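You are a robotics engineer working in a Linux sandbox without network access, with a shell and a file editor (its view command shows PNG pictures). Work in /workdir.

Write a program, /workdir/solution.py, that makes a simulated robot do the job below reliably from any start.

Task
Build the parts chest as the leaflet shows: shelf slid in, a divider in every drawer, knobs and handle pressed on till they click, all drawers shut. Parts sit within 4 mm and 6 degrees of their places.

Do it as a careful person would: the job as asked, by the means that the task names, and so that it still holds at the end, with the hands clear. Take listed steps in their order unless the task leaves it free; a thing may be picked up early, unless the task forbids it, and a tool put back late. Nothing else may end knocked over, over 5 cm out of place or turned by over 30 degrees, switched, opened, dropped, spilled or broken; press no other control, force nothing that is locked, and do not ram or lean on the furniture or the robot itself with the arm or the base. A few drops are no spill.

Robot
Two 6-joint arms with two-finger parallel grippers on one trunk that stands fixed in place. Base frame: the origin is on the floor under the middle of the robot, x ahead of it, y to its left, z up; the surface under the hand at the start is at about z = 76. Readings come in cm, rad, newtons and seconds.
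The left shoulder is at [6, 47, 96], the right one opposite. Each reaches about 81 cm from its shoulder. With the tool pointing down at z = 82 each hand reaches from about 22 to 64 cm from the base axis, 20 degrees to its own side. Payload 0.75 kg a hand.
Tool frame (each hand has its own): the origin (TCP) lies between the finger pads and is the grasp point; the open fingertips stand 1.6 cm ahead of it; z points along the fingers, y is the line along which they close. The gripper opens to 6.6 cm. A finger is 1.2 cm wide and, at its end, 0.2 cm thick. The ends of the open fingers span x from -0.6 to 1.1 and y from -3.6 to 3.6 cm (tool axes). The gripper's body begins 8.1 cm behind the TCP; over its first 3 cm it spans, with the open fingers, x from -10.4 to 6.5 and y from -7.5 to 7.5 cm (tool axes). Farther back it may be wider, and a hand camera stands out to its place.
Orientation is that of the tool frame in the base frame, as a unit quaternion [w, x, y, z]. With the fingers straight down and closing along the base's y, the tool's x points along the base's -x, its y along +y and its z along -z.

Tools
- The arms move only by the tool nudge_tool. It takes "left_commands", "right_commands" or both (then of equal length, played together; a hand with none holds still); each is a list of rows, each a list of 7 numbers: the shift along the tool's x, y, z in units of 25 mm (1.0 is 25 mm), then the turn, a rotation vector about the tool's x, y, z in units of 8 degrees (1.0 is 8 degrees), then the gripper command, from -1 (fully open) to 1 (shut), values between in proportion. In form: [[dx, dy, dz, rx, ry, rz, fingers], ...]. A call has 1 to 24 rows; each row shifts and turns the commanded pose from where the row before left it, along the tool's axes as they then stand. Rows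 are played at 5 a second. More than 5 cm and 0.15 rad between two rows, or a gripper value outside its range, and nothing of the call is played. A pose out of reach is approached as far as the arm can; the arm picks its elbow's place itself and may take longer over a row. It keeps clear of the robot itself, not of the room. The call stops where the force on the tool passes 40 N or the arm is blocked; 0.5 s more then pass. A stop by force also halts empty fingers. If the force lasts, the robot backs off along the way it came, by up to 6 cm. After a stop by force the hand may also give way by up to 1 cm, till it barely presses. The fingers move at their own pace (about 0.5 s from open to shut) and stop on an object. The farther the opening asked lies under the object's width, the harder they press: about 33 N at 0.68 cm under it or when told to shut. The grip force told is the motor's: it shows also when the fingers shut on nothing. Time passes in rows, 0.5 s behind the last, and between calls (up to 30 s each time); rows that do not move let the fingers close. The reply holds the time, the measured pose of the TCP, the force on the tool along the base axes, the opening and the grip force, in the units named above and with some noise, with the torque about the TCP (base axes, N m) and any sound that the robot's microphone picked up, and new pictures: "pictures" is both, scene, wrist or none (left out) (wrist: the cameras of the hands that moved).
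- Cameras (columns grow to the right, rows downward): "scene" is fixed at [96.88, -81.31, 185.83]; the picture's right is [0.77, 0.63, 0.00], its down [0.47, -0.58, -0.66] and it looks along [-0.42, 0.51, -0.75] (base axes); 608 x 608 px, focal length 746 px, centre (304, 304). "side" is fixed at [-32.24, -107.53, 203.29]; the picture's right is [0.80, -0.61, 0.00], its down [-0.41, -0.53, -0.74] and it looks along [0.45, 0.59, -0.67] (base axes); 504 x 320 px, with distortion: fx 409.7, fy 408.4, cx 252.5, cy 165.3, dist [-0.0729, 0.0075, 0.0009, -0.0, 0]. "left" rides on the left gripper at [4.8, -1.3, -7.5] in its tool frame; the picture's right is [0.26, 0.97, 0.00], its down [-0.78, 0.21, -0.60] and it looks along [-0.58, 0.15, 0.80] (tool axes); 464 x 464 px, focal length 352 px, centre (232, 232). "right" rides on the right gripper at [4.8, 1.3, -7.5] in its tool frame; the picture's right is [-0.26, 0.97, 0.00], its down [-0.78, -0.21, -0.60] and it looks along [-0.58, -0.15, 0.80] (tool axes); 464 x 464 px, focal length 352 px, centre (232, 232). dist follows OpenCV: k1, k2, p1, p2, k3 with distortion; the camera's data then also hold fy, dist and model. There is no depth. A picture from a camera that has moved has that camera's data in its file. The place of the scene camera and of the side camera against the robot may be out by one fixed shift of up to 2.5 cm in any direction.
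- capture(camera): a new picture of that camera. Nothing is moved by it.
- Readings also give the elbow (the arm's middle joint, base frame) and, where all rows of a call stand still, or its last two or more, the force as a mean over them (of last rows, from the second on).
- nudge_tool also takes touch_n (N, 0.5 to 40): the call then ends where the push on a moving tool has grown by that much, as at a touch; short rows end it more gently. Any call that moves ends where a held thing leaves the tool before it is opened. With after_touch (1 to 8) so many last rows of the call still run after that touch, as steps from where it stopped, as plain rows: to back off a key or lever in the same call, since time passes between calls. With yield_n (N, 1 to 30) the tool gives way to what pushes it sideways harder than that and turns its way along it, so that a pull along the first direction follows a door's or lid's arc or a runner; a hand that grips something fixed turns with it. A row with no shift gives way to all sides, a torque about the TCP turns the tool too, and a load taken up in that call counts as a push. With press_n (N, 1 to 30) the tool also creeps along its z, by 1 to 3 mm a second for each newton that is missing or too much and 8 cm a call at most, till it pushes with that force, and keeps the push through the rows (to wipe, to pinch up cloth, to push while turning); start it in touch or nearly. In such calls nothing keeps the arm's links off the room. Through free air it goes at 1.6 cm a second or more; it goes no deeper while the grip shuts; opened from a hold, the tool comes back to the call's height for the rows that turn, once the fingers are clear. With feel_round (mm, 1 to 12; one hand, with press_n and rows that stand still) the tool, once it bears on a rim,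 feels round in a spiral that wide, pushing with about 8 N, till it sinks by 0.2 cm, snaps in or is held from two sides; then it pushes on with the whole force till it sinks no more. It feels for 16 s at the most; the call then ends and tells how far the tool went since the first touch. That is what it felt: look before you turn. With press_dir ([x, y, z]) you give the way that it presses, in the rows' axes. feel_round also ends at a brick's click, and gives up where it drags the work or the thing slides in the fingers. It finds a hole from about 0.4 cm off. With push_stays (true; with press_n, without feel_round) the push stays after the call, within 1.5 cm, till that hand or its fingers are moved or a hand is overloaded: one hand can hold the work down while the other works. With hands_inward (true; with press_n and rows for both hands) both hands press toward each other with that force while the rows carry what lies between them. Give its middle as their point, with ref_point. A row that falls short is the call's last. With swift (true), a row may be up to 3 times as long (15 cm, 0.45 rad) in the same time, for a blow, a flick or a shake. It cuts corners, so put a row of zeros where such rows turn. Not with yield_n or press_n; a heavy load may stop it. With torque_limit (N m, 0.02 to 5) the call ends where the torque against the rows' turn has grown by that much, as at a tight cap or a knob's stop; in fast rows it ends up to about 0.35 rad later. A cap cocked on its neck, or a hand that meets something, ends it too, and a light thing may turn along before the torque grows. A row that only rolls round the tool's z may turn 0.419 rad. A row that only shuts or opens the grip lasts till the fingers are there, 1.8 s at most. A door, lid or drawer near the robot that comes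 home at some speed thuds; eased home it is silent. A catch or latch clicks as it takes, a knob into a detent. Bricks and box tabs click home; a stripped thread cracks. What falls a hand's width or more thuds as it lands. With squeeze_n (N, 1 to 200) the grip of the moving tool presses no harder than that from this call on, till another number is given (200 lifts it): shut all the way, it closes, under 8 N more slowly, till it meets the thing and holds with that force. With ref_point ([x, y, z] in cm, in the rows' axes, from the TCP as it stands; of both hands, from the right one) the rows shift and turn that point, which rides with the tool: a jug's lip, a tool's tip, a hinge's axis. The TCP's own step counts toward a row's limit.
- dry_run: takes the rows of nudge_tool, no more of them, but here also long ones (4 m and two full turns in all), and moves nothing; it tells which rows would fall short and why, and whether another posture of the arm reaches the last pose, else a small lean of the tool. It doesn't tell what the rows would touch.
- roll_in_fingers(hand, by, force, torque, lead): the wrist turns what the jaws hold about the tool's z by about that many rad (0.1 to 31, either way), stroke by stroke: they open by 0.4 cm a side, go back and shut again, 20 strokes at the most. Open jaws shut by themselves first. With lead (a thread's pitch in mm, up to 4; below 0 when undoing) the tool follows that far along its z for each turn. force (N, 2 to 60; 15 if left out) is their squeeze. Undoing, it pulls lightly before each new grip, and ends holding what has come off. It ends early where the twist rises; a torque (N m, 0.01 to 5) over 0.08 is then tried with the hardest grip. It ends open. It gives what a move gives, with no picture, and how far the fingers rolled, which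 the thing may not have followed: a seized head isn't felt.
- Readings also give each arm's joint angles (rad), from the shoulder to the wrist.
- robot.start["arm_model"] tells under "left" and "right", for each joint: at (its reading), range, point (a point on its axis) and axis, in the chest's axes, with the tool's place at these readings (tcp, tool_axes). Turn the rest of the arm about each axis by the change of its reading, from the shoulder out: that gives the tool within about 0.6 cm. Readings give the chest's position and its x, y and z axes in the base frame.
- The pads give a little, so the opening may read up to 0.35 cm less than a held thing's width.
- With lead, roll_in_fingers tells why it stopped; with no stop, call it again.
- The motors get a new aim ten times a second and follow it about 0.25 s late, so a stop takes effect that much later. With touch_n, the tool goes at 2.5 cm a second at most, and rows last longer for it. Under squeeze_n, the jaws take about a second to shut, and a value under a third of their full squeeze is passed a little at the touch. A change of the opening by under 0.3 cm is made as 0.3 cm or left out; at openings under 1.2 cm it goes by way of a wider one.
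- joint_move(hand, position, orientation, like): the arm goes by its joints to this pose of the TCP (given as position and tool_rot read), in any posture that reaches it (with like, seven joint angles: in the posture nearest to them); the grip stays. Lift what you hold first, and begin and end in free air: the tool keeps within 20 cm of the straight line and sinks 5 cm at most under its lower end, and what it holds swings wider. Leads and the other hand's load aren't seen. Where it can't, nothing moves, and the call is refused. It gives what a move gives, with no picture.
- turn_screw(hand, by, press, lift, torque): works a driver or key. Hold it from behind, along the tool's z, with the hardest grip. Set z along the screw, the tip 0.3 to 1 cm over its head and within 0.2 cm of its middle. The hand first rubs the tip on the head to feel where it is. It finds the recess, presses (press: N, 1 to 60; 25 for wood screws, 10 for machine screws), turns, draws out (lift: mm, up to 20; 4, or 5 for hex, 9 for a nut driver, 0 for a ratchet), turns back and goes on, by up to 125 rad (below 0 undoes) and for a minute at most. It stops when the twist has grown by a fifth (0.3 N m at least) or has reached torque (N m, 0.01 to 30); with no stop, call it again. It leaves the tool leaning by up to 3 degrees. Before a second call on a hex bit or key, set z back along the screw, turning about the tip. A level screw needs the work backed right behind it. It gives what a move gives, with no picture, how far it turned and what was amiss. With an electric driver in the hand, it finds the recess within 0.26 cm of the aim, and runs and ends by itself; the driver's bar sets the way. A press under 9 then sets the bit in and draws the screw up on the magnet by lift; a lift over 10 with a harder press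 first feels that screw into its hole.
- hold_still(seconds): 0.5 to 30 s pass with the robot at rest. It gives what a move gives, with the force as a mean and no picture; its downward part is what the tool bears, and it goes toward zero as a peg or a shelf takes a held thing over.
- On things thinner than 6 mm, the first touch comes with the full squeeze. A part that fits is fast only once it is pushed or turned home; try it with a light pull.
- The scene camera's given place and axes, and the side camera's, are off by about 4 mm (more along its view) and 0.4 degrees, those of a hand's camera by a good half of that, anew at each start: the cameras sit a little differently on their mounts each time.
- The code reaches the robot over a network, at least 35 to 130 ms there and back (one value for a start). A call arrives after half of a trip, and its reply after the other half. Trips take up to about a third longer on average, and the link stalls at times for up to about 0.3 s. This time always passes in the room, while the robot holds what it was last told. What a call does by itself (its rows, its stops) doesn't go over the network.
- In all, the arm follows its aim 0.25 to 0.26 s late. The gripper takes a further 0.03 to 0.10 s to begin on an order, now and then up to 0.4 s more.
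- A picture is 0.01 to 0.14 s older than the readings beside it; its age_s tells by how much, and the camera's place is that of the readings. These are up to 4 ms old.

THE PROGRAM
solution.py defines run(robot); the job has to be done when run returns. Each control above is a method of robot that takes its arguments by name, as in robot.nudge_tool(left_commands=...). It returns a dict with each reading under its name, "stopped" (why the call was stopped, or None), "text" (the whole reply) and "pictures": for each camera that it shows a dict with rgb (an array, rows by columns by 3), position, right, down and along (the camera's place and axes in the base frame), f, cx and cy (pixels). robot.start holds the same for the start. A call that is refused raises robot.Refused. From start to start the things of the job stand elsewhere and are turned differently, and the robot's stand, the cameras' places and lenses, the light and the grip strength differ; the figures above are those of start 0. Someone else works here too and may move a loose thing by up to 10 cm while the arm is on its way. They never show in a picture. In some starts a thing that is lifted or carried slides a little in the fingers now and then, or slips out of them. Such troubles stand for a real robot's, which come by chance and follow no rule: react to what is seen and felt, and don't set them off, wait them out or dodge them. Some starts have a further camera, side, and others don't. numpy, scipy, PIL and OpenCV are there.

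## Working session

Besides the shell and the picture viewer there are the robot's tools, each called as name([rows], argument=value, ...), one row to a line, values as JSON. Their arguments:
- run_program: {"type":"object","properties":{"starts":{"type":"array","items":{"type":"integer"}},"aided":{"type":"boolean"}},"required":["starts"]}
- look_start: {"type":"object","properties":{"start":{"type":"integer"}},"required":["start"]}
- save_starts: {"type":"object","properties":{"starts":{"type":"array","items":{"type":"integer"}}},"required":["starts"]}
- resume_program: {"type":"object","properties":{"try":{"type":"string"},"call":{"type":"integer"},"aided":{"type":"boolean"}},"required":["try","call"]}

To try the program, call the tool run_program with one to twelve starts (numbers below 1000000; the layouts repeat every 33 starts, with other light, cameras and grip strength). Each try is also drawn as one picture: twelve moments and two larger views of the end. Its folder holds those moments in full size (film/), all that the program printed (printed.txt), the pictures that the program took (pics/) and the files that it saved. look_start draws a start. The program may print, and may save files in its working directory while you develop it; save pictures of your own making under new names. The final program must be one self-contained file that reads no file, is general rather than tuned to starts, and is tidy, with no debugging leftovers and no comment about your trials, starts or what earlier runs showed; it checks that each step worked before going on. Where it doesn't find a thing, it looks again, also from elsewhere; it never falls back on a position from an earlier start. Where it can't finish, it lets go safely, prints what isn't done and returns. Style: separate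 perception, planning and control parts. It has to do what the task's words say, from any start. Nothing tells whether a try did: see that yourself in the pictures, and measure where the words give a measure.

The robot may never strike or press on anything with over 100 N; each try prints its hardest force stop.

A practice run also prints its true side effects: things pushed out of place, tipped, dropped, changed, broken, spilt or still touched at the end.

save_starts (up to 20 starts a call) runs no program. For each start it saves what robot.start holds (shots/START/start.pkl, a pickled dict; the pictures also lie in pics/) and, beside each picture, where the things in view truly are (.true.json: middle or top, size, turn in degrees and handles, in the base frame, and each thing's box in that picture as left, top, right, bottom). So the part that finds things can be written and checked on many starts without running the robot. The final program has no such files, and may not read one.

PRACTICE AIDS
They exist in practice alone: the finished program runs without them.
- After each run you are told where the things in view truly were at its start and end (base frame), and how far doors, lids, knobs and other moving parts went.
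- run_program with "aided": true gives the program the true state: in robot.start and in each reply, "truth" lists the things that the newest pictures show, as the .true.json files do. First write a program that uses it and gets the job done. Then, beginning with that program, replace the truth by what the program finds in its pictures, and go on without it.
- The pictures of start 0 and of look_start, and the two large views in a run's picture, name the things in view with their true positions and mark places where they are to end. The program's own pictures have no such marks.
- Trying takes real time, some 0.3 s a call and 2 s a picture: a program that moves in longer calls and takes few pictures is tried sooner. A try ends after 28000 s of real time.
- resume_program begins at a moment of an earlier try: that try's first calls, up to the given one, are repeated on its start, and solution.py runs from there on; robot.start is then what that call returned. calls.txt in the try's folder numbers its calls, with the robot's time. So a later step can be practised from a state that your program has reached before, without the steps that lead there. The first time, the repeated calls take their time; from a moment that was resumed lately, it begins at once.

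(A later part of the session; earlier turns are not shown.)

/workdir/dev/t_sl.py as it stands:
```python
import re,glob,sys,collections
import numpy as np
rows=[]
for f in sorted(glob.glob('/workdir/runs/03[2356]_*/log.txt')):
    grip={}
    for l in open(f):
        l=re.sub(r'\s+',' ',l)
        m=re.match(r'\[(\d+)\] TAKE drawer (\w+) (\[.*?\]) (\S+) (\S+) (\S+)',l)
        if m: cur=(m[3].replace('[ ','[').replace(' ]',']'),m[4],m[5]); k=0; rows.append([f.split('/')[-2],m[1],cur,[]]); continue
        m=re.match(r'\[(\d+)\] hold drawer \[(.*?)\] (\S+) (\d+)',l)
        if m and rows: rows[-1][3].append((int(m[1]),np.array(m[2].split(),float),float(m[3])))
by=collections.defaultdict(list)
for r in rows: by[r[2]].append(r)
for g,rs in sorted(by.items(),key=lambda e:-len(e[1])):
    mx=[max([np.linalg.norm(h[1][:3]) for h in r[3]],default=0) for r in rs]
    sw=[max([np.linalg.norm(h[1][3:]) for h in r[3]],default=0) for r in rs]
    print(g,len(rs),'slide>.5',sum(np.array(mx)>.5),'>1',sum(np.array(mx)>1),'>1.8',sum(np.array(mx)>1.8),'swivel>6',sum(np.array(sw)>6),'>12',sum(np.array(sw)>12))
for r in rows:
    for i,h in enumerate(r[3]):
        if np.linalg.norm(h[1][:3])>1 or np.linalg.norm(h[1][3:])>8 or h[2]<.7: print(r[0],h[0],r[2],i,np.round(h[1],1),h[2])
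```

```bash
cd /workdir/dev; cat src/55*; cat src/45*
```

```text
# ---------------------------------------------------------------------------
# Planning: routes by which parts get from grip to grip
# ---------------------------------------------------------------------------

HOVER = 3.5
MOVE_PRICE = 8.0


class NoWay(Failure):
    """Planning finds no way."""


def movable(thing):
    return thing.shape in PARTS and thing.shape is not DIVIDER and not thing.parts(DRAWER)


def hovering(tools, height=HOVER, up=Z):
    """The poses from which the hand goes down to these."""
    return shifted(tools, height * (0.5 * up - 0.5 * tools[..., :3, 2]))


def clearing_height(thing, grip):
    """The height of hovering at which the fingertips are just above the thing that they are to take."""
    return 3.8 if thing.shape is DRAWER and grip.width > 1 else 1.9


def pose_costs(arm, relief, tools, opening):
    """What it costs a hand to come down to each pose."""
    costs = arm.strain(tools)
    reached = np.flatnonzero(costs < np.inf)
    above = hovering(tools[reached])
    costs[reached] = np.maximum(costs[reached], arm.strain(above)) + relief.crowding(tools[reached], opening)
    costs[reached[~relief.clears_hand(above, opening, 0.4)]] = np.inf
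    return costs


def putting_costs(arm, relief, tools, opening):
    """A thing is not put where a hand could only just take it again, and rather where it can come straight down."""
    costs = pose_costs(arm, relief, tools, opening)
    good = np.flatnonzero(costs < 7)
    costs[costs >= 7] = np.inf
    costs[good] += np.minimum(arm.strain(shifted(tools[good], 7 * Z)) / 4, 3)
    return costs


def grip_costs(arm, relief, frames, grips):
    """A table of costs, with a row for each frame of the part and a column for each grip."""
    return np.stack([pose_costs(arm, relief, frames @ grip.approach, grip.opening) + grip.price(arm)
                     for grip in grips], 1)


def way_costs(ways, relief, frames):
    """For each frame of a part, the costs of the ways (arm, grip, cost of going on) to take it."""
    return np.stack([pose_costs(arm, relief, frames @ grip.approach, grip.opening) + grip.price(arm) + onward
                     for arm, grip, onward in ways], 1)


def readiness(ways, relief, frames):
    return way_costs(ways, relief, frames).min(1)


def away_from(places, reach):
    def worth(relief, frames):
        gaps = np.min([np.linalg.norm(frames[:, :2, 3] - place[:2, 3], axis=1) for place in places], axis=0)
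        return np.where(gaps > reach, 0.0, np.inf)
    return worth


def before_case(case, points):
    """Which points lie in the space before the case's front, where parts are slid in."""
    local = apply(inverse(case), points)
    return (local[..., 0] < 0) & (local[..., 0] > -21) & (np.abs(local[..., 1]) < 12.5)


def ways_out(world, thing):
    """The shift that draws a thing out of the case's mouth, if it lies partly in it."""
    for case in world.all(CASE):
        x, y, z = apply(inverse(case.frame) @ thing.frame, thing.underside).T
        depth = np.max(x[(x < CASE.high[0] - 0.5) & (np.abs(y) < CASE.high[1] - 0.5) & (z < CASE_TOP - 1)]
                       - CASE_FRONT, initial=0)
        if depth > 0.2 and case is not thing:
            yield 0.4 * Z - (depth + 1.2) * case.frame[:3, 0]


def stances(thing):
    """The ways in which a thing can rest, the one nearest to its present attitude first."""
    if thing.overturned:
        return [UPSIDE_DOWN, ON_ITS_BACK]
    tumbled = [frame for frame, _ in TUMBLES if thing.askew and frame[2, :3] @ thing.frame[2, :3] > 0.9]
    return sorted(STANCES.get(thing.shape, [np.eye(4)]) + tumbled, key=lambda frame: -frame[2, :3] @ thing.frame[2, :3])


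def drawers_passed(world, start, places):
    """How many open drawers lie under the straight way from a place to each of some others."""
    ways = np.linspace(start[:2], places[:, :2], 12)
    return sum(np.linalg.norm(ways - drawer.frame[:2, 3], axis=2).min(0) < 4.5 for drawer in world.all(DRAWER))


def free_spots(world, relief, thing, postures, step=2.0):
    """Frames at which a thing can rest in some stances on the bare bench; tight, far or hindering ones cost more."""
    places = np.stack(np.meshgrid(np.arange(world.edge + 3, 68, step), np.arange(-62, 62, step)), -1).reshape(-1, 2)
    places = np.c_[places, np.zeros(len(places))]
    places = places[relief.under(places, 1.0) == 0]
    frames = np.vstack([shifted(np.tile(flat_pose(0, 0, yaw * DEG) @ stance, (len(places), 1, 1)), places)
                        for stance in postures for yaw in range(0, 360, 15 if thing.shape is CASE else 30)])
    points = apply_each(frames, thing.underside)
    free = (points[..., 0].min(1) > world.edge + 1.0) & (relief.under(points, 0.8).max(1) == 0)
    frames, points = frames[free], points[free]
    costs = (2.5 * (relief.under(points, 2.0).max(1) > 0) + 1.0 * (points[..., 0].min(1) < world.edge + 3)
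             + np.linalg.norm(frames[:, :3, 3] - thing.frame[:3, 3], axis=1) * (1 + 2 * len(world.shunned)) / 12)
    for frame in world.shunned:
        costs += 2 * MOVE_PRICE * (np.linalg.norm(frames[:, :2, 3] - frame[:2, 3], axis=1) < 5)
    for case in world.all(CASE):
        if case is not thing:
            costs += 4.0 * before_case(case.frame, points).any(1)
    if thing.shape in (KNOB, HANDLE):
        costs += 5.0 * drawers_passed(world, thing.frame[:3, 3], frames[:, :3, 3])
    return frames, costs


def fragility(worth, relief, frames):
    """How much dearer it is to go on from each frame of finite worth if the thing comes to stand a little off it."""
    costs = []
    for x, y, yaw in ((0, 0, 0), (1, 1, 1), (1, -1, -1), (-1, 1, -1), (-1, -1, 1)):
        off = shifted(frames, (0.3 * x, 0.3 * y, 0))
        off[:, :3, :3] = rot_z(1.5 * yaw * DEG) @ frames[:, :3, :3]
        costs.append(worth(relief, off))
    return np.max(costs, axis=0) - costs[0]


def case_touches(cases, points, margins):
    """Which frames of the case come within their margins of some of the points."""
    local = (points - cases[:, None, :3, 3]) @ cases[:, :3, :3]
    return np.all(np.abs(local) < CASE.high + np.reshape(margins, (-1, 1)), axis=2).any(1)


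def passed_over(case, spots, things):
    """Which of the things the case would pass over on its straight way to a spot: a row for each spot."""
    twists = [difference(case.frame, spot) for spot in spots]
    frames = np.array([nudged(case.frame, share * twist) for twist in twists for share in np.arange(1, 12) / 12])
    return np.stack([case_touches(frames, apply(thing.frame, thing.underside), 0.9).reshape(len(spots), -1).any(1)
                     for thing in things], 1)


def crossing_costs(case, spots, things):
    """The case has little to hold it by, so it is kept low: parts are cleared from its way, and the rest shunned."""
    passed = passed_over(case, spots, things)
    fixed = passed[:, [not movable(thing) for thing in things]].sum(1)
    return np.where(fixed < 2, MOVE_PRICE * (passed.sum(1) + 1.5 * fixed), np.inf)


def wrist_turns(arm, start, ends):
    """A cost for each of the ends at which the hand only gets from a start by turning the long way round."""
    return 2 * MOVE_PRICE * ramp(np.nan_to_num(np.abs(arm.solve(ends)[:, 5] - arm.solve(start)[5])), 2.8, 4.5)


def plan_move(arms, world, thing, worth):
    """The first move (arm, grip, spot) of the cheapest route to a good place, or None to leave the thing be.

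    worth gives the cost of going on from each of an array of frames, among the things of a relief.
    """
    relief = Relief(world, thing)
    unlucky = MOVE_PRICE * max(0, thing.setbacks - 2)
    staying = worth(relief, thing.frame[None])[0] + unlucky
    if staying < MOVE_PRICE:
        return None
    holds = [(arm, grip) for arm in arms for grip in grips_for(thing)]
    taking = np.array([grip_costs(arm, relief, thing.frame[None], [grip])[0, 0] for arm, grip in holds])
    spots, spot_costs = free_spots(world, relief, thing, stances(thing)[:1 + thing.askew])
    near = np.linalg.norm(spots[:, :2, 3] - thing.frame[:2, 3], axis=1) < 4
    to_go = direct = worth(relief, spots) + spot_costs + MOVE_PRICE + unlucky * near

    def costs_at(chosen, wanted):
        table = np.full((len(spots), len(holds)), np.inf)
        for index in np.flatnonzero(wanted):
            arm, grip = holds[index]
            table[chosen, index] = putting_costs(arm, relief, spots[chosen] @ grip.pose, grip.opening) + grip.price(arm)
        return table

    totals = taking + costs_at(to_go < np.inf, taking < np.inf) + to_go[:, None]
    if min(staying, np.min(totals, initial=np.inf)) > 2.5 * MOVE_PRICE and taking.min() < np.inf:
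        costs = costs_at(slice(None), (taking < np.inf) | [grip.cost < 3 or thing.askew for _, grip in holds])
        for _ in range(3):
            onward = np.min(costs + to_go[:, None], axis=0, initial=np.inf)
            to_go = np.minimum(to_go, np.min(costs + onward, axis=1) + spot_costs + MOVE_PRICE)
        totals = taking + costs + to_go[:, None]
    least = np.min(totals, axis=1, initial=np.inf)
    if np.any(least < staying):
        final = to_go[least.argmin()] == direct[least.argmin()]
        rivals = np.flatnonzero((to_go == direct) & (least < staying) if final else least < least.min() + MOVE_PRICE)
        rivals = rivals[np.argsort(least[rivals])[:400 if thing.shape is CASE else 150]]
        spots, totals = spots[rivals], totals[rivals]
        if final:
            most = np.inf if thing.shape is CASE else 3 * MOVE_PRICE
            totals += np.minimum(fragility(worth, relief, spots), most)[:, None]
        if thing.shape is CASE:
            totals += crossing_costs(thing, spots, relief.things)[:, None]
            totals += np.stack([wrist_turns(arm, thing.frame @ grip.pose, spots @ grip.pose) for arm, grip in holds], 1)
        spot, hold = np.unravel_index(totals.argmin(), totals.shape)
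        log("plan", thing.shape.name, round(staying, 1), round(least.min(), 1), round(totals.min(), 1), final, len(rivals))
        if totals[spot, hold] < staying:
            return (*holds[hold], spots[spot])
    if staying == np.inf:
        raise NoWay(f"no way to bring the {thing.shape.name} where it is needed")
    return None


def taking_cost(arms, world, thing):
    relief = Relief(world, thing)
    return min(grip_costs(arm, relief, thing.frame[None], grips_for(thing)).min() for arm in arms)


def reaching_points(arms, relief, thing, most=12):
    """For each of the best ways to take a thing, the points that the hand fills as it comes down, and their radii."""
    ways = [(arm, grip, 0.0) for arm in arms for grip in grips_for(thing)]
    costs = way_costs(ways, relief, thing.frame[None])[0]
    tools = [(thing.frame @ ways[index][1].approach, ways[index][1].opening)
             for index in np.argsort(costs) if costs[index] < np.inf]
    return [body_balls(None, tool, opening) for tool, opening in tools[:most] + tools[most::4]]


def in_the_way(cases, reaches, margin):
    """Which frames of the case leave none of these ways to take a thing."""
    blocked = np.ones(len(cases), bool)
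    for centres, radii in reaches:
        blocked[blocked] = case_touches(cases[blocked], centres, margin + radii)
    return blocked


def plan_room(arms, world, thing, others, plan):
    """One of some others that hinders a plan for a thing, and the worth of the places that it might go to.

    They are thought away, first singly and then more and more, until the plan works; those that
    are hemmed in themselves come late, and the case last.
    """
    cases = [other for other in others if other.shape is CASE]
    others = sorted(set(others) - set(cases), key=lambda other: distance(other.frame, thing.frame))
    handy = [other for other in others if taking_cost(arms, world, other) < np.inf]
    others = handy + [other for other in others if other not in handy]
    heaps = [others[:count + 1] for count in range(len(others))]
    trial = copy.copy(world)
    for gone in [[other] for other in handy] + heaps + [heap + [case] for case in cases for heap in ([], others)]:
        trial.things = [kept for kept in world.things if kept not in gone]
        with contextlib.suppress(NoWay):
            move, other = plan(trial), gone[-1]
            reaches = reaching_points(arms, Relief(trial, thing), thing) if other.shape is CASE else []
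            if reaches and in_the_way(other.frame[None], reaches, 0.7)[0]:
                return other, lambda relief, frames: np.where(in_the_way(frames, reaches, 2.0), np.inf, 0.0)
            places = [thing.frame, other.frame] + ([move[2]] if move else [])
            return other, away_from(places, 5 + thing.radius + other.radius)
    raise NoWay(f"no way to bring the {thing.shape.name} where it is needed")


def plan_clearing(arms, world, case, spot):
    """A part that lies in the case's way to a spot and can be moved, and the worth of places for it; or None."""
    parts = [thing for thing in world.things if movable(thing) and thing is not case]
    for part in itertools.compress(parts, passed_over(case, [spot], parts)[0] if parts else ()):
        worth = away_from(np.linspace(case.frame, spot, 5), 1.5 + case.radius + part.radius)
        with contextlib.suppress(NoWay):
            if plan_move(arms, world, part, worth):
                return part, worth
    return None


def setting_down(frames, hold, opening):
    """Tool poses at which a held thing rests at these frames, or as near as the bench lets the fingers go."""
    tools = frames @ inverse(hold)
    lowest = apply_each(tools, finger_points(round(opening, 1)))[..., 2].min(1)
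    return shifted(tools, np.maximum(TABLE_Z + 0.03 - lowest, 0)[:, None] * Z)


def plan_put(arm, world, thing, hold, opening, worth):
    """The best spot at which a hand can put down what it holds."""
    relief = Relief(world, thing)
    spots, costs = free_spots(world, relief, thing, stances(thing))
    putting = pose_costs(arm, relief, setting_down(spots, hold, opening), opening)
    costs += putting + 3 * MOVE_PRICE * (putting > 7) + MOVE_PRICE * thing.askew * (spots[:, 2, 2] < UPRIGHT)
    good = np.flatnonzero(costs < np.inf)
    if not len(good):
        raise NoWay(f"no room to put down the {thing.shape.name}")
    if worth:
        costs[good] += np.minimum(worth(relief, spots[good]), 3 * MOVE_PRICE)
    return spots[costs.argmin()]
# ---------------------------------------------------------------------------
# Perception: finding things by their colour in charts of the bench
# ---------------------------------------------------------------------------

WHOLE_BENCH = np.array([(30.0, -76.0), (86.0, 68.0)])


class Chart:
    """Several views laid over each other on a level grid; columns run along x and rows along y."""

    def __init__(self, views, area=WHOLE_BENCH, cell=0.35):
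        self.views, self.corner, self.cell = views, np.array(area[0], float), cell
        self.size = tuple(int(count) for count in (area[1] - self.corner) / cell)
        self.places = self.corner + cell * np.stack(np.meshgrid(*map(np.arange, self.size)), -1)
< truncated lines 298-337 >
...st, score)
        found = []
        while len(found) < most and best.max() > least:
            cell = np.unravel_index(best.argmax(), best.shape)
            found.append((flat_pose(*self.places[cell], turned[cell]), float(best[cell])))
            best[np.linalg.norm(self.places - self.places[cell], axis=2) < apart] = -1
        return found

    def slabs(self, share, shape, most, least=0.3, rim=1.2, step=7.5):
        """Poses and scores of patches with a shape's outline."""
        x, y = shape.high[:2] - self.cell / 2
        return self.matches(share, [(-x, x, -y, y)], [(-x - rim, x + rim, -y - rim, y + rim)],
                            np.arange(-90, 90, step) * DEG, 1.8 * min(x, y), most, least)


def around(frame, reach):
    return frame[:2, 3] + np.array([[-reach], [reach]])


def nearest_views(views, frame, count):
    """The views that show a place, the closest first."""
    showing = [view for view in views if view.shows(frame[:3, 3] + Z)]
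    return sorted(showing, key=lambda view: np.linalg.norm(view.camera[:3, 3] - frame[:3, 3]))[:count]


def footprint(shape, frame, margin=0.0):
    bounds = zip(shape.low - margin, shape.high + margin)
    return apply(frame, list(itertools.product(*bounds)))[:, :2]


def facing_evidence(thing, frame, views, others):
    """By how many pieces of edge the pictures bear out the marks of the front better than at the other end."""
    marks, chance = (CASE_MARKS, 0.68) if thing.shape is CASE else (DRAWER_MARKS, 0.4)
    for part in thing.parts(DIVIDER) + thing.parts(KNOB):
        marks = marks.joined(part.shape, part.frame[:3, 3])

    def evidence(candidate):
        support, count = edge_support(marks, candidate, views, thing.placed(candidate) + others)
        return (support - chance) * count
    return evidence(frame) - evidence(turned(frame))


def best_fits(fits, least, most=1, middle=0 * Z, apart=1.3):
    """The frames of the best supported fits whose middles lie apart."""
    frames = []
    for frame, support, count in sorted(fits, key=lambda fit: 2 / (fit[2] + 1) - fit[1]):
        alone = all(distance(frame @ pose(middle), other @ pose(middle)) > apart for other in frames)
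        if support > least and count >= 12 and alone:
            frames.append(frame)
    return frames[:most]


def aim_knob(views, middle):
    """The fit of a knob that lies on its side near a place: the red body, and the way its steel pin points."""
    chart = Chart(views, around(pose(middle), 2.6), 0.1)
    red, steel = (chart.share(stuff, middle[2] - TABLE_Z)[0] for stuff in ("red", "steel"))
    centre = middle[:2]
    for reach in (1.6, 1.2):
        weights = red ** 4 * (np.linalg.norm(chart.places - centre, axis=2) < reach) + 1e-9
        centre = np.tensordot(weights, chart.places, 2) / weights.sum()
    offsets = chart.places - centre
    pin = steel ** 2 * (np.abs(np.linalg.norm(offsets, axis=2) - 1.3) < 0.3)
    bearings = np.arctan2(offsets[..., 1], offsets[..., 0])
    yaws = np.arange(0, 360, 6) * DEG
    scores = np.array([np.sum(pin * np.exp(12 * np.cos(bearings - yaw) - 12)) for yaw in yaws])
    peaks = np.flatnonzero((scores >= np.roll(scores, 1)) & (scores >= np.roll(scores, -1)))
    fits = [fit_edges(KNOB, flat_pose(*centre, yaws[peak], middle[2]) @ pose(X * KNOB_LENGTH / 2),
                      views[:3], level_ways(0.12, 7 * DEG), count=160)
            for peak in sorted(peaks, key=lambda index: -scores[index])[:3]]
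    return max(fits, key=lambda fit: fit[1])


def refit_knob(fit, frame, views, ways, others=()):
    """A poor fit of a knob, or a clearly better one in which it has turned or rolled from its frame."""
    middle = frame @ pose(-X * KNOB_LENGTH / 2)
    starts = [turned(middle, yaw * DEG) @ pose(X * KNOB_LENGTH / 2) for yaw in range(30, 360, 30)]
    starts.append(aim_knob(views, middle[:3, 3])[0])
    best = max((fit_edges(KNOB, start, views, ways, others, count=160) for start in starts), key=lambda other: other[1])
    return best if best[1] > fit[1] + 0.06 else fit


class Finder:
    """Searches views of the bench for things, leaving out the places of those that are known."""

    def __init__(self, views, world):
        self.views, self.world, self.chart = views, world, Chart(views)
        self.workspace = self.chart.places[..., 0] < 75

    @property
    def known(self):
        return self.world.placed()

    def find(self, shape, most):
        searches = {LEAFLET: self.leaflet, CASE: self.case, DRAWER: self.drawers, SHELF: self.shelf, REST: self.rest,
                    HANDLE: self.handle, KNOB: self.knobs, DIVIDER: self.dividers}
        return searches[shape](most) if shape in searches else self.plank(shape)

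    def share(self, stuff, height, without=(), margin=0.8, prior=0.0):
        """A stuff's share in the chart, blank under the leaflet and under known things of some shapes."""
        share = self.chart.share(stuff, height, prior)[0]
        for shape, frame in self.known:
            if shape is LEAFLET:
                share[self.chart.covered(apply(frame, [(x, y, 0) for x in (1, 40) for y in (-24, 24)]))] = 0
            elif shape in without:
                share[self.chart.covered(footprint(shape, frame, margin))] = 0
        return share

    def blockers(self, frame):
        return [entry for entry in self.known if entry[0] in (CASE, DRAWER) and distance(entry[1], frame) > 1.5]

    def fit(self, shape, frame, ways, count=4, rounds=(1.0, 0.25)):
        views = nearest_views(self.views, frame @ pose(shape.middle), count)
        return fit_edges(shape, frame, views, ways, self.blockers(frame), rounds)

    def faced(self, thing, frame, habit):
        """The frame, turned round if its front shows at the other end; habit favours the way the thing faced.

        The worse the frame fits the pictures, the less they count against the habit.
        """
        views = self.views if thing.shape is CASE else nearest_views(self.views, frame, 4)
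        support = edge_support(thing.shape, frame, views, self.blockers(frame))[0]
        evidence = facing_evidence(thing, frame, views, self.blockers(frame)) * (0.05 + ramp(support, 0.58, 0.74))
        log("faced", thing.shape.name, round(support, 2), round(evidence, 1), habit)
        return frame if evidence + habit * frame[:3, 0] @ thing.frame[:3, 0] > 0 else turned(frame)

    def leaflet(self, most):
        share = (1 - self.share("bench", 0.3, prior=0.3) ** 0.5) * (self.chart.places[..., 0] > self.world.edge + 8)
        yaws = np.arange(-30, 31, 3) * DEG
        found = self.chart.matches(share, [(0, 7, -20.5, 20.5)], [(-4, 7, -25, 25)], yaws, 30, most)
        return [fit_edges(LEAFLET, flat @ pose(axes=rot_y(LEAFLET_LEAN)), self.views, level_ways(0.7, 1.5 * DEG))[0]
                for flat, _ in found]

    def case(self, most):
        found = self.chart.slabs(self.share("green", CASE_TOP, prior=0.6) ** 3, CASE, most)
        return best_fits([self.fit(CASE, flat, level_ways(0.5, 3 * DEG), 8) for flat, _ in found], 0.45)

    def drawers(self, most):
        """Only if too few show upright are other attitudes tried."""
        def patches(outline):
            share = self.share("steel", outline.high[2], (CASE, DRAWER, SHELF, RACK), 0.3) ** 1.5
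            return [flat for flat, _ in self.chart.slabs(share * self.workspace, outline, most + 4, rim=0.9)]

        level, flats = level_ways(0.3, 4 * DEG), patches(DRAWER)
        fits = [self.fit(DRAWER, flat, level) for flat in flats]
        if len(best_fits(fits, 0.85, most)) < most:
            ways = level + tilting_ways(0.15, 4 * DEG)
            others = [self.fit(DRAWER, flat @ slant, ways, rounds=(1.0, 0.5, 0.2))
                      for flat, fit in zip(flats, fits) if 0.35 < fit[1] < 0.85 for slant in SLANTS]
            others += [self.fit(DRAWER, flat @ frame, level, rounds=(1.5, 0.6, 0.2))
                       for frame, outline in TUMBLES for flat in patches(outline)[:most + 1]]
            log("drawers", [(desc(f), round(s, 2), c) for f, s, c in sorted(fits + others, key=lambda fit: -fit[1])[:4]])
            fits += [(frame, support - 0.05, count) for frame, support, count in others]
        return [self.way_up(frame) for frame in best_fits(fits, 0.66, most, DRAWER.middle, 3.3)]

    def way_up(self, drawer):
        """The frame of a level drawer, turned over if nothing but a plain bottom shows within its outline."""
        views = nearest_views(self.views, drawer @ pose(DRAWER.middle), 4)
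        plain = np.median([stray_edges(DRAWER, drawer, view) for view in views]) < 0.05
        return drawer @ UPSIDE_DOWN if plain and drawer[2, 2] > UPRIGHT else drawer

    def shelf(self, most):
        """The shelf may lie on the bench, on its rest or aslant with one edge on each."""
        ways = level_ways(0.4, 3 * DEG) + tilting_ways(0.3, 4 * DEG)
        starts = [pose(Z * 0.2), pose(Z * 1.6)]
        starts += [pose(Z * height, rotation(sign * tilt * DEG * axis))
                   for sign in (1, -1) for height, tilt, axis in ((0.9, 11, Y), (1.5, 20, Y), (1.0, 7, X))]
        found = self.chart.slabs(self.share("steel", 1.2, (CASE, DRAWER, RACK)), SHELF, most)
        return best_fits([self.fit(SHELF, flat @ start, ways, rounds=(1.0, 0.5, 0.2))
                          for start in starts for flat, _ in found], 0.55)

    def handle(self, most):
        """The handle lies on its side or stands on its pins."""
        fits, bar, legs = [], [(-0.2, 0.2, -3.2, 3.2)], [(0.5, 2.6, 3.8, 4.2), (0.5, 2.6, -4.2, -3.8)]
        for stance, bars in ((HANDLE_LYING, bar + legs), (HANDLE_STANDING, bar)):
            share = np.sqrt(self.share("steel", apply(stance, Z * BAR_Z)[2], (CASE, DRAWER, SHELF, RACK), 0.5))
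            wide = cv2.morphologyEx(share, cv2.MORPH_OPEN, np.ones((int(2.2 / self.chart.cell),) * 2))
            share[self.chart.places[..., 0] < self.world.edge] = 0
            found = self.chart.matches(np.maximum(share - wide, 0), bars, [(-1.5, bars[-1][1] + 1.5, -5.4, 5.4)],
                                       np.arange(0, 360, 7.5) * DEG, 3, 3, 0.3)
            fits += [self.fit(HANDLE, flat @ stance, level_ways(0.25, 4 * DEG), 6) for flat, _ in found]
        if any(thing.shape is HANDLE for thing in self.world.lost):
            fits += [fit for case in self.world.all(CASE) for fit in self.handles_on(case.frame, bar + legs)]
        log("handles", [(desc(f), round(s, 2), c) for f, s, c in fits if s > 0.6])
        return best_fits([fit for fit in fits if apply(fit[0], Z * BAR_Z)[0] > self.world.edge + 1], 0.68, most)

    def handles_on(self, case, bars):
        """Fits of a handle that stands in the case's sockets or has toppled from them, maybe with a pin on one."""
        share = (1 - self.share("green", CASE_TOP + 0.6, prior=1.0)) * self.chart.covered(footprint(CASE, case, 0.5))
        found = self.chart.matches(share, bars, [(-1.5, 4.1, -5.4, 5.4)], np.arange(0, 360, 7.5) * DEG, 2, 4, 0.15)
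        starts = [flat @ pose(Z * (CASE_TOP + 0.15)) @ HANDLE_LYING for flat, _ in found]
        ways = level_ways(0.25, 4 * DEG) + tilting_ways(0.1, 4 * DEG)
        return [self.fit(HANDLE, start, ways, 6, (1.0, 0.5, 0.2)) for start in starts + [case @ pose(Z * SOCKET_TOP)]]

    def knobs(self, most):
        """A knob lies on the bench or on one of the strips."""
        raised = np.any([np.zeros(self.chart.size[::-1], bool)] + [
            self.chart.covered(footprint(*entry)) for entry in self.known if entry[0] in (LONG_STRIP, SHORT_STRIP)], 0)
        heights = KNOB_RADIUS + raised * LONG_STRIP.high[2]
        share = sum(self.share("red", height, (KNOB,), 0.2) * (heights == height) for height in np.unique(heights))
        found = self.chart.matches(share, [(-0.5, 0.5, -0.5, 0.5)], [(-2.2, 2.2, -2.2, 2.2)], [0.0], 1.6, most, 0.4)
        return [aim_knob(nearest_views(self.views, flat, 4), flat[:3, 3] + Z * heights[self.chart.cell_at(flat)])[0]
                for flat, _ in found]

    def dividers(self, most):
        """The dividers stand in the slots of the rack."""
        taken = [frame for shape, frame in self.known if shape is DIVIDER]
        slots = [rack @ slot for shape, rack in self.known if shape is RACK for slot in SLOTS]
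        return best_fits([self.fit(DIVIDER, slot, level_ways(0.1, 1 * DEG)) for slot in slots
                          if all(distance(slot, frame) > 1.6 for frame in taken)], 0.5, most)

    def woodwork(self):
        share = np.sqrt(self.share("wood", 1.3, (LONG_STRIP, RACK, SHORT_STRIP), 1.2, prior=0.1))
        return share * (self.chart.places[..., 1] < 30)

    def plank(self, shape):
        share = self.woodwork()
        if shape is RACK:
            share = cv2.morphologyEx(share, cv2.MORPH_CLOSE, np.ones((4, 4)))
        found = self.chart.slabs(share, shape, 1, step=4)
        return [self.fit(shape, flat, level_ways(0.3, 2 * DEG))[0] for flat, _ in found]

    def rest(self, most):
        """If the rest does not show, it is under the shelf that lies raised."""
        rails = [(-3.8, 3.8, 4.4, 5.7), (-3.8, 3.8, -5.7, -4.4), (-1, 1, -4.4, 4.4)]
        found = self.chart.matches(self.woodwork(), rails, [(-5, 5, -7, 7)], np.arange(-90, 90, 5) * DEG, 9, most, 0.25)
        hidden = [along_bench(flat_pose(0, 0, 0), shelf.frame) for shelf in self.world.all(SHELF)
                  if shelf.frame[2, 3] > TABLE_Z + 0.6]
        return [flat for flat, _ in found] or hidden

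    def bench_edge(self):
        """The x at which the bench begins."""
        profile = np.percentile(self.chart.share("bench", 0, prior=0.5)[0], 70, axis=0)
        xs = self.chart.places[0, :, 0]
        return float(np.max(xs[(profile < 0.8) & (xs < 44)], initial=xs[0])) + self.chart.cell

    def clutter(self):
        """Places of whatever else stands on the bench; its height is not known. In a glare the bench has no colour."""
        chart = self.chart
        share, weight = chart.share("bench", 1.0, prior=0.5)
        foreign = (share + chart.share("glare", 0.0)[0] < 0.3) & (weight > 0.2)
        foreign &= chart.places[..., 0] > self.world.edge + 8
        for shape, frame in self.known:
            foreign &= ~chart.covered(footprint(shape, frame, 3.5))
            if shape is LEAFLET:
                foreign &= ~chart.covered(apply(frame, [(x, y, 0) for x in (1, 40) for y in (-24, 24)]))
        _, labels, sizes, _ = cv2.connectedComponentsWithStats(foreign.astype(np.uint8))
        return chart.places[foreign & (sizes[labels, cv2.CC_STAT_AREA] * chart.cell ** 2 > 25)]

    def blind_spots(self):
        """Places beside the case that it hides from all the views."""
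        chart = self.chart
        blind = chart.share("red", KNOB_RADIUS)[1] < 0.25
        return np.vstack([np.zeros((0, 2))] + [
            chart.places[blind & chart.covered(footprint(CASE, frame, 9)) & ~chart.covered(footprint(CASE, frame, 1.2))]
            for shape, frame in self.known if shape is CASE])
```

```bash
cd /workdir/dev; python3 t_sl.py | head -75; cat src/50*; sed -n 120,150p src/25*
```

```text
('[-2.6 0. 1.4]', '0', '25') 353 slide>.5 2 >1 1 >1.8 0 swivel>6 3 >12 0
('[2.6 0. 1.4]', '180', '42') 348 slide>.5 28 >1 18 >1.8 3 swivel>6 28 >12 16
('[0.5 0. 1.4]', '0', '20') 219 slide>.5 10 >1 1 >1.8 0 swivel>6 2 >12 0
('[-2.6 0. 1.4]', '0', '42') 100 slide>.5 1 >1 1 >1.8 0 swivel>6 1 >12 0
('[0. 0. 1.4]', '0', '0') 51 slide>.5 2 >1 1 >1.8 1 swivel>6 0 >12 0
('[-2.6 0. 2.4]', '0', '42') 45 slide>.5 1 >1 1 >1.8 0 swivel>6 0 >12 0
('[-0.5 0. 1.4]', '180', '20') 38 slide>.5 0 >1 0 >1.8 0 swivel>6 0 >12 0
('[-0. 0. 1.4]', '180', '0') 28 slide>.5 0 >1 0 >1.8 0 swivel>6 0 >12 0
('[1. 0. 1.4]', '0', '40') 25 slide>.5 1 >1 1 >1.8 1 swivel>6 0 >12 0
('[2.6 0. 1.4]', '180', '25') 21 slide>.5 1 >1 1 >1.8 0 swivel>6 0 >12 0
('[2.3 0. 1.4]', '0', '0') 17 slide>.5 0 >1 0 >1.8 0 swivel>6 0 >12 0
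('[-2.3 0. 1.4]', '180', '0') 10 slide>.5 4 >1 4 >1.8 0 swivel>6 4 >12 4
('[2.6 0. 2.4]', '180', '42') 8 slide>.5 0 >1 0 >1.8 0 swivel>6 0 >12 0
('[-2.6 0. 2.4]', '0', '25') 6 slide>.5 0 >1 0 >1.8 0 swivel>6 0 >12 0
('[-1. 0. 1.4]', '180', '40') 5 slide>.5 0 >1 0 >1.8 0 swivel>6 0 >12 0
('[2.3 0. 1.4]', '0', '-20') 4 slide>.5 0 >1 0 >1.8 0 swivel>6 0 >12 0
('[-4.1 -1. 2.5]', '-90', '45') 4 slide>.5 0 >1 0 >1.8 0 swivel>6 0 >12 0
('[4.1 1. 2.5]', '90', '25') 4 slide>.5 0 >1 0 >1.8 0 swivel>6 0 >12 0
('[-4.1 1. 2.5]', '90', '45') 3 slide>.5 0 >1 0 >1.8 0 swivel>6 0 >12 0
('[-4.1 -1. 2.5]', '-90', '25') 2 slide>.5 1 >1 1 >1.8 0 swivel>6 0 >12 0
('[-0.5 0. 2.4]', '180', '20') 1 slide>.5 0 >1 0 >1.8 0 swivel>6 0 >12 0
('[1. 0. 2.4]', '0', '40') 1 slide>.5 0 >1 0 >1.8 0 swivel>6 0 >12 0
('[-4.1 1. 2.5]', '90', '0') 1 slide>.5 0 >1 0 >1.8 0 swivel>6 1 >12 0
('[-2.3 0. 1.4]', '180', '-20') 1 slide>.5 0 >1 0 >1.8 0 swivel>6 0 >12 0
('[4.1 -1. 2.5]', '-90', '25') 1 slide>.5 1 >1 1 >1.8 0 swivel>6 0 >12 0
('[0.5 0. 2.4]', '0', '20') 1 slide>.5 0 >1 0 >1.8 0 swivel>6 0 >12 0
('[4.1 -1. 2.5]', '-90', '0') 1 slide>.5 0 >1 0 >1.8 0 swivel>6 0 >12 0
('[0. 0. 6.52]', '180', '0') 1 slide>.5 1 >1 1 >1.8 0 swivel>6 0 >12 0
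('[0. 0. 6.52]', '0', '0') 1 slide>.5 0 >1 0 >1.8 0 swivel>6 0 >12 0
('[2.3 0. 2.4]', '0', '-20') 1 slide>.5 0 >1 0 >1.8 0 swivel>6 0 >12 0
032_start273 421 ('[1. 0. 1.4]', '0', '40') 1 [-0.2 -0.1 -1.9 -0.2  0.2 -1.7] 0.84
032_start274 392 ('[-2.6 0. 1.4]', '0', '25') 1 [-0.3  0.  -0.5  0.2  8.4  0.1] 0.88
032_start275 958 ('[2.6 0. 1.4]', '180', '42') 0 [ 0.5  0.3 -0.2  1.8 -8.2 -3.4] 0.9
032_start275 963 ('[2.6 0. 1.4]', '180', '42') 1 [-0.8 -0.2 -0.6 -1.6 -3.   1.7] 0.92
032_start275 1173 ('[2.6 0. 1.4]', '180', '42') 2 [ 0.4  0.1 -0.2  1.1 -9.5 -0.6] 0.82
032_start276 336 ('[-2.3 0. 1.4]', '180', '0') 0 [-1.2  0.1 -1.1 -1.4 15.7  1. ] 0.79
032_start276 1349 ('[2.6 0. 1.4]', '180', '42') 2 [ 0.2  0.1 -0.2  0.5 -8.3 -1. ] 0.87
032_start277 364 ('[0.5 0. 1.4]', '0', '20') 0 [ 0.1  0.   0.1  0.3  0.  -0.2] 0.69
032_start277 596 ('[0.5 0. 1.4]', '0', '20') 0 [ 0.2  0.  -0.1  0.3 -0.4 -0.1] 0.69
032_start277 602 ('[0.5 0. 1.4]', '0', '20') 1 [ 0.1 -0.  -0.1 -0.5  2.2 -0.2] 0.68
032_start279 164 ('[0.5 0. 1.4]', '0', '20') 1 [-0.  -0.  -0.  -0.   0.7 -0.1] 0.68
032_start279 467 ('[-4.1 -1. 2.5]', '-90', '25') 0 [-0.1 -0.3 -1.2 -2.2  1.  -0.4] 0.85
032_start279 829 ('[2.6 0. 1.4]', '180', '42') 2 [  0.5  -0.1  -0.6  -0.2 -10.6   0.5] 0.92
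032_start284 528 ('[0.5 0. 1.4]', '0', '20') 0 [ 0.2 -0.  -0.   0.2 -0.4  0.2] 0.69
032_start287 1170 ('[0. 0. 1.4]', '0', '0') 1 [ 0.   0.   0.   0.4 -0.2  0.1] 0.68
033_start311 740 ('[2.6 0. 1.4]', '180', '42') 0 [  0.7   0.   -0.8   0.2 -12.2   0.1] 0.88
033_start315 1139 ('[2.6 0. 1.4]', '180', '42') 1 [  0.6  -0.   -0.7  -0.1 -12.    0. ] 0.85
033_start318 247 ('[-2.3 0. 1.4]', '180', '0') 0 [-1.1  0.  -1.  -0.8 14.9 -0.3] 0.82
033_start321 370 ('[-2.6 0. 1.4]', '0', '25') 1 [-0.2 -0.1 -1.6  1.3  9.4 -3.4] 0.9
033_start325 1735 ('[2.6 0. 1.4]', '180', '42') 0 [ 0.3  0.1 -1.8 -0.1 -0.  -0.7] 0.92
033_start326 333 ('[0.5 0. 1.4]', '0', '20') 1 [ 0.1 -0.  -1.2 -0.  -3.2  0.6] 0.9
033_start326 964 ('[0.5 0. 1.4]', '0', '20') 1 [-0.1 -0.   0.  -0.4  0.4 -0.2] 0.68
033_start327 551 ('[2.6 0. 1.4]', '180', '42') 0 [-0.1  0.  -1.8  0.2 -0.4  0. ] 0.91
035_start413 633 ('[0.5 0. 1.4]', '0', '20') 1 [-0.1  0.  -0.   0.   0.8 -0. ] 0.67
035_start414 353 ('[2.6 0. 1.4]', '180', '42') 0 [ -0.1   0.3  -1.    0.3 -12.2  -2.5] 0.89
035_start414 843 ('[2.6 0. 1.4]', '180', '42') 0 [  0.4  -0.1  -0.8   0.1 -12.2   0.7] 0.81
035_start414 1025 ('[2.6 0. 1.4]', '180', '42') 0 [  1.1   0.4  -0.7   0.5 -12.   -7.2] 0.8
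035_start414 1106 ('[2.6 0. 1.4]', '180', '42') 0 [  1.    0.4  -0.6   0.8 -12.6  -6.5] 0.81
035_start414 1271 ('[2.6 0. 1.4]', '180', '42') 0 [  0.6   0.   -0.7   0.3 -12.2  -0. ] 0.81
035_start414 1351 ('[2.6 0. 1.4]', '180', '42') 0 [  1.1   0.4  -0.7   0.4 -12.3  -6.8] 0.81
035_start414 1539 ('[2.6 0. 1.4]', '180', '42') 0 [  0.8   0.3  -0.8   0.4 -12.3  -4.3] 0.81
035_start414 1625 ('[2.6 0. 1.4]', '180', '42') 0 [  0.8   0.   -0.9   0.2 -13.4   0.2] 0.84
035_start414 1707 ('[2.6 0. 1.4]', '180', '42') 0 [  1.1   0.4  -0.8   0.8 -12.5  -6.3] 0.8
035_start414 1778 ('[0. 0. 1.4]', '0', '0') 0 [ 0.1  0.   0.   0.2 -0.6 -0.2] 0.58
035_start414 1781 ('[0. 0. 1.4]', '0', '0') 1 [-0.   0.  -0.   0.3  0.3  0.1] 0.59
035_start414 1826 ('[2.6 0. 1.4]', '180', '42') 0 [ -0.1   0.4  -1.    0.6 -12.9  -5. ] 0.87
035_start415 817 ('[2.6 0. 1.4]', '180', '42') 2 [  0.4  -0.2  -0.8  -0.4 -11.4   2.8] 0.88
035_start417 265 ('[-2.3 0. 1.4]', '180', '0') 1 [-1.1  0.  -1.  -0.5 13.3  0.5] 0.8
035_start418 365 ('[0.5 0. 1.4]', '0', '20') 1 [ 0.1  0.  -0.1  0.3  0.4 -0.1] 0.69
035_start422 421 ('[-0.5 0. 1.4]', '180', '20') 1 [ 0.1  0.  -0.   0.4 -0.6 -0.2] 0.66
035_start423 245 ('[-0.5 0. 1.4]', '180', '20') 0 [-0.1  0.   0.1  0.1 -0.4  0.2] 0.61
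035_start423 249 ('[-0.5 0. 1.4]', '180', '20') 1 [ 0.2 -0.  -0.3 -0.1  3.  -0.3] 0.61
035_start423 327 ('[-0. 0. 1.4]', '180', '0') 0 [ 0.  -0.  -0.   0.2  0.2 -0. ] 0.69
035_start423 407 ('[-0. 0. 1.4]', '180', '0') 1 [-0.   0.  -0.   0.2  0.1 -0.1] 0.67
035_start423 482 ('[-0.5 0. 1.4]', '180', '20') 0 [ 0.   0.  -0.   0.4 -1.  -0.3] 0.68
# ---------------------------------------------------------------------------
# Planning: what is in the way
# ---------------------------------------------------------------------------


class Relief:
    """The height of all that stands on the bench, on a grid. A standing handle topples easily and gets more room."""

    CELL, CORNER, SIZE = 0.2, np.array([26.0, -80.0]), (310, 780)

    def __init__(self, world, *without):
        self.edge, self.things = world.edge, [thing for thing in world.things if thing not in without]
        self.heights = np.maximum(self.patches(world.clutter, 60, 15), self.patches(world.blind, 2 * KNOB_RADIUS, 3))
        slabs = []
        for shape, frame in world.placed(*without):
            boxes = zip(shape.centres, shape.halves)
            if shape is LEAFLET:
                boxes = [((4, 0, z), (4, 21, 1)) for z in range(1, 31, 2)]
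            elif shape is DRAWER:
                boxes = [(shape.middle, shape.high - shape.middle)]
            elif shape is HANDLE and frame[2, 2] > 0.5:
                boxes = [(shape.middle, shape.high - shape.middle + (1.0, 1.0, 0.3))]
            for centre, half in boxes:
                corners = apply(frame, centre + half * np.array(list(itertools.product((-1, 1), repeat=3))))
                slabs.append((corners[:, 2].max() - TABLE_Z, corners[:, :2]))
        standing = np.zeros_like(self.heights)
        for height, outline in sorted(slabs, key=lambda slab: slab[0]):
            cells = np.round((outline - self.CORNER) / self.CELL * 16).astype(np.int32)
            cv2.fillConvexPoly(standing, cv2.convexHull(cells), float(height), shift=4)
        self.heights = np.maximum(self.heights, standing)
        self.widened = {}

    def patches(self, places, height, size):
        heights = np.zeros(self.SIZE[::-1], np.float32)
        heights[tuple(self.cells(places)[::-1])] = height
        return cv2.dilate(heights, np.ones((size, size), np.uint8))

    def cells(self, points):
        return [np.clip((points[..., axis] - self.CORNER[axis]) / self.CELL + 0.5, 0, self.SIZE[axis] - 1)
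                .astype(np.int32) for axis in (0, 1)]

    def under(self, points, reach):
        """The greatest height within a level distance of each point."""
        radius = round(reach / self.CELL)
        if radius not in self.widened:
            disc = cv2.getStructuringElement(cv2.MORPH_ELLIPSE, (2 * radius + 1,) * 2)
            self.widened[radius] = cv2.dilate(self.heights, disc)
        columns, rows = self.cells(points)
        return self.widened[radius][rows, columns]

    def rise(self, frames, points, margin, radius=0.0, floor=0.0, droop=0.0):
        """How far each frame has to be raised for balls round these of its points to keep a margin from the things.

        Above things they keep droop more; from the bare bench they need only keep the distance floor.
        """
        points = apply_each(frames, points)
        heights = self.under(points, margin + radius)
        needed = np.where(heights > 0, heights + margin + droop, floor)
        return TABLE_Z + radius + np.max(needed - points[..., 2], axis=1)

    def hand_rise(self, tools, opening, margin, floor=0.0):
        return np.maximum(self.rise(tools, finger_points(round(opening, 1)), margin, floor=floor),
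                          self.rise(tools, BALLS, 0.3 + margin, BALL_RADIUS, 0.5))

    def clears(self, frames, points, margin, floor=0.0):
        return self.rise(frames, points, margin, floor=floor) <= 0

    def clears_hand(self, tools, opening, margin, floor=0.0):
        return self.hand_rise(tools, opening, margin, floor) <= 0

    def crowding(self, tools, opening):
        """A cost for the hand's nearness to things, infinite where it would touch them."""
        costs = np.where(self.clears_hand(tools, opening, 0.0), 4.0, np.inf)
        for margin, cost in ((0.4, 1.2), (1.0, 0.0)):
            fits = np.flatnonzero(costs < np.inf)
            costs[fits[self.clears_hand(tools[fits], opening, margin)]] = cost
        return costs
                         (4.2, 2.72, SHELF_PLATE))
               + strokes((-4.2, 0, 0), (-4.2, 7.95, 0)) + strokes((4.2, 0, 0), (4.2, 7.95, 0))
               + strokes((-4.2, 2.84, SHELF_PLATE), (-4.2, 2.84, RIB_TOP), (4.2, 2.84, RIB_TOP),
                         (4.2, 2.84, SHELF_PLATE))),
    piece=1.3)

DRAWER_END, DRAWER_SIDE, DRAWER_TOP, DRAWER_WALL = 4.16, 2.52, 3.6, 0.12
GROOVE = np.array([0.3, 0.0, DRAWER_WALL])
HOLE = np.array([-DRAWER_END, 0.0, 1.8])
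DRAWER = Shape(
    "drawer",
    [(-4.16, 4.16, -2.52, 2.52, 0, 0.12), (-4.16, -4.04, -2.6, 2.6, 0, 3.6), (4.04, 4.16, -2.52, 2.52, 0, 3.6),
     *paired(-4.16, 4.16, 2.4, 2.52, 0, 3.6)],
    [edge for x, y in ((-DRAWER_END, 2.6), (DRAWER_END, DRAWER_SIDE))
     for edge in loop((x, -y, 0), (x, y, 0), (x, y, DRAWER_TOP), (x, -y, DRAWER_TOP))]
    + both_sides([((-4.04, DRAWER_SIDE, z), (DRAWER_END, DRAWER_SIDE, z), 0.0) for z in (0, DRAWER_TOP)])
    + level_loop(-4.04, 4.04, 2.4, DRAWER_TOP) + circle(HOLE, 0.38, Y, Z, 8))

# A dropped drawer may come to rest aslant on something, on an end, on a side or upside down
SLANTS = [DRAWER.resting(rotation(sign * tilt * DEG * axis))[0]
          for sign in (1, -1) for axis, tilt in ((Y, 9), (Y, 19), (X, 14), (X, 28))]
TUMBLES = [DRAWER.resting(rotation(sign * 90 * DEG * axis)) for sign in (1, -1) for axis in (X, Y)]
ON_ITS_BACK, UPSIDE_DOWN = (DRAWER.resting(attitude)[0] for attitude in (rot_y(90 * DEG), rot_x(180 * DEG)))

DIVIDER_TOP = 3.2
DIVIDER = Shape(
    "divider",
    [(-0.08, 0.08, -2.35, 2.35, 0, DIVIDER_TOP)],
    [edge for x in (-0.08, 0.08) for edge in loop((x, -2.35, 0), (x, 2.35, 0), (x, 2.35, 3.2), (x, -2.35, 3.2))],
    piece=0.8)
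Exception ignored on flushing sys.stdout:
BrokenPipeError: [Errno 32] Broken pipe
```

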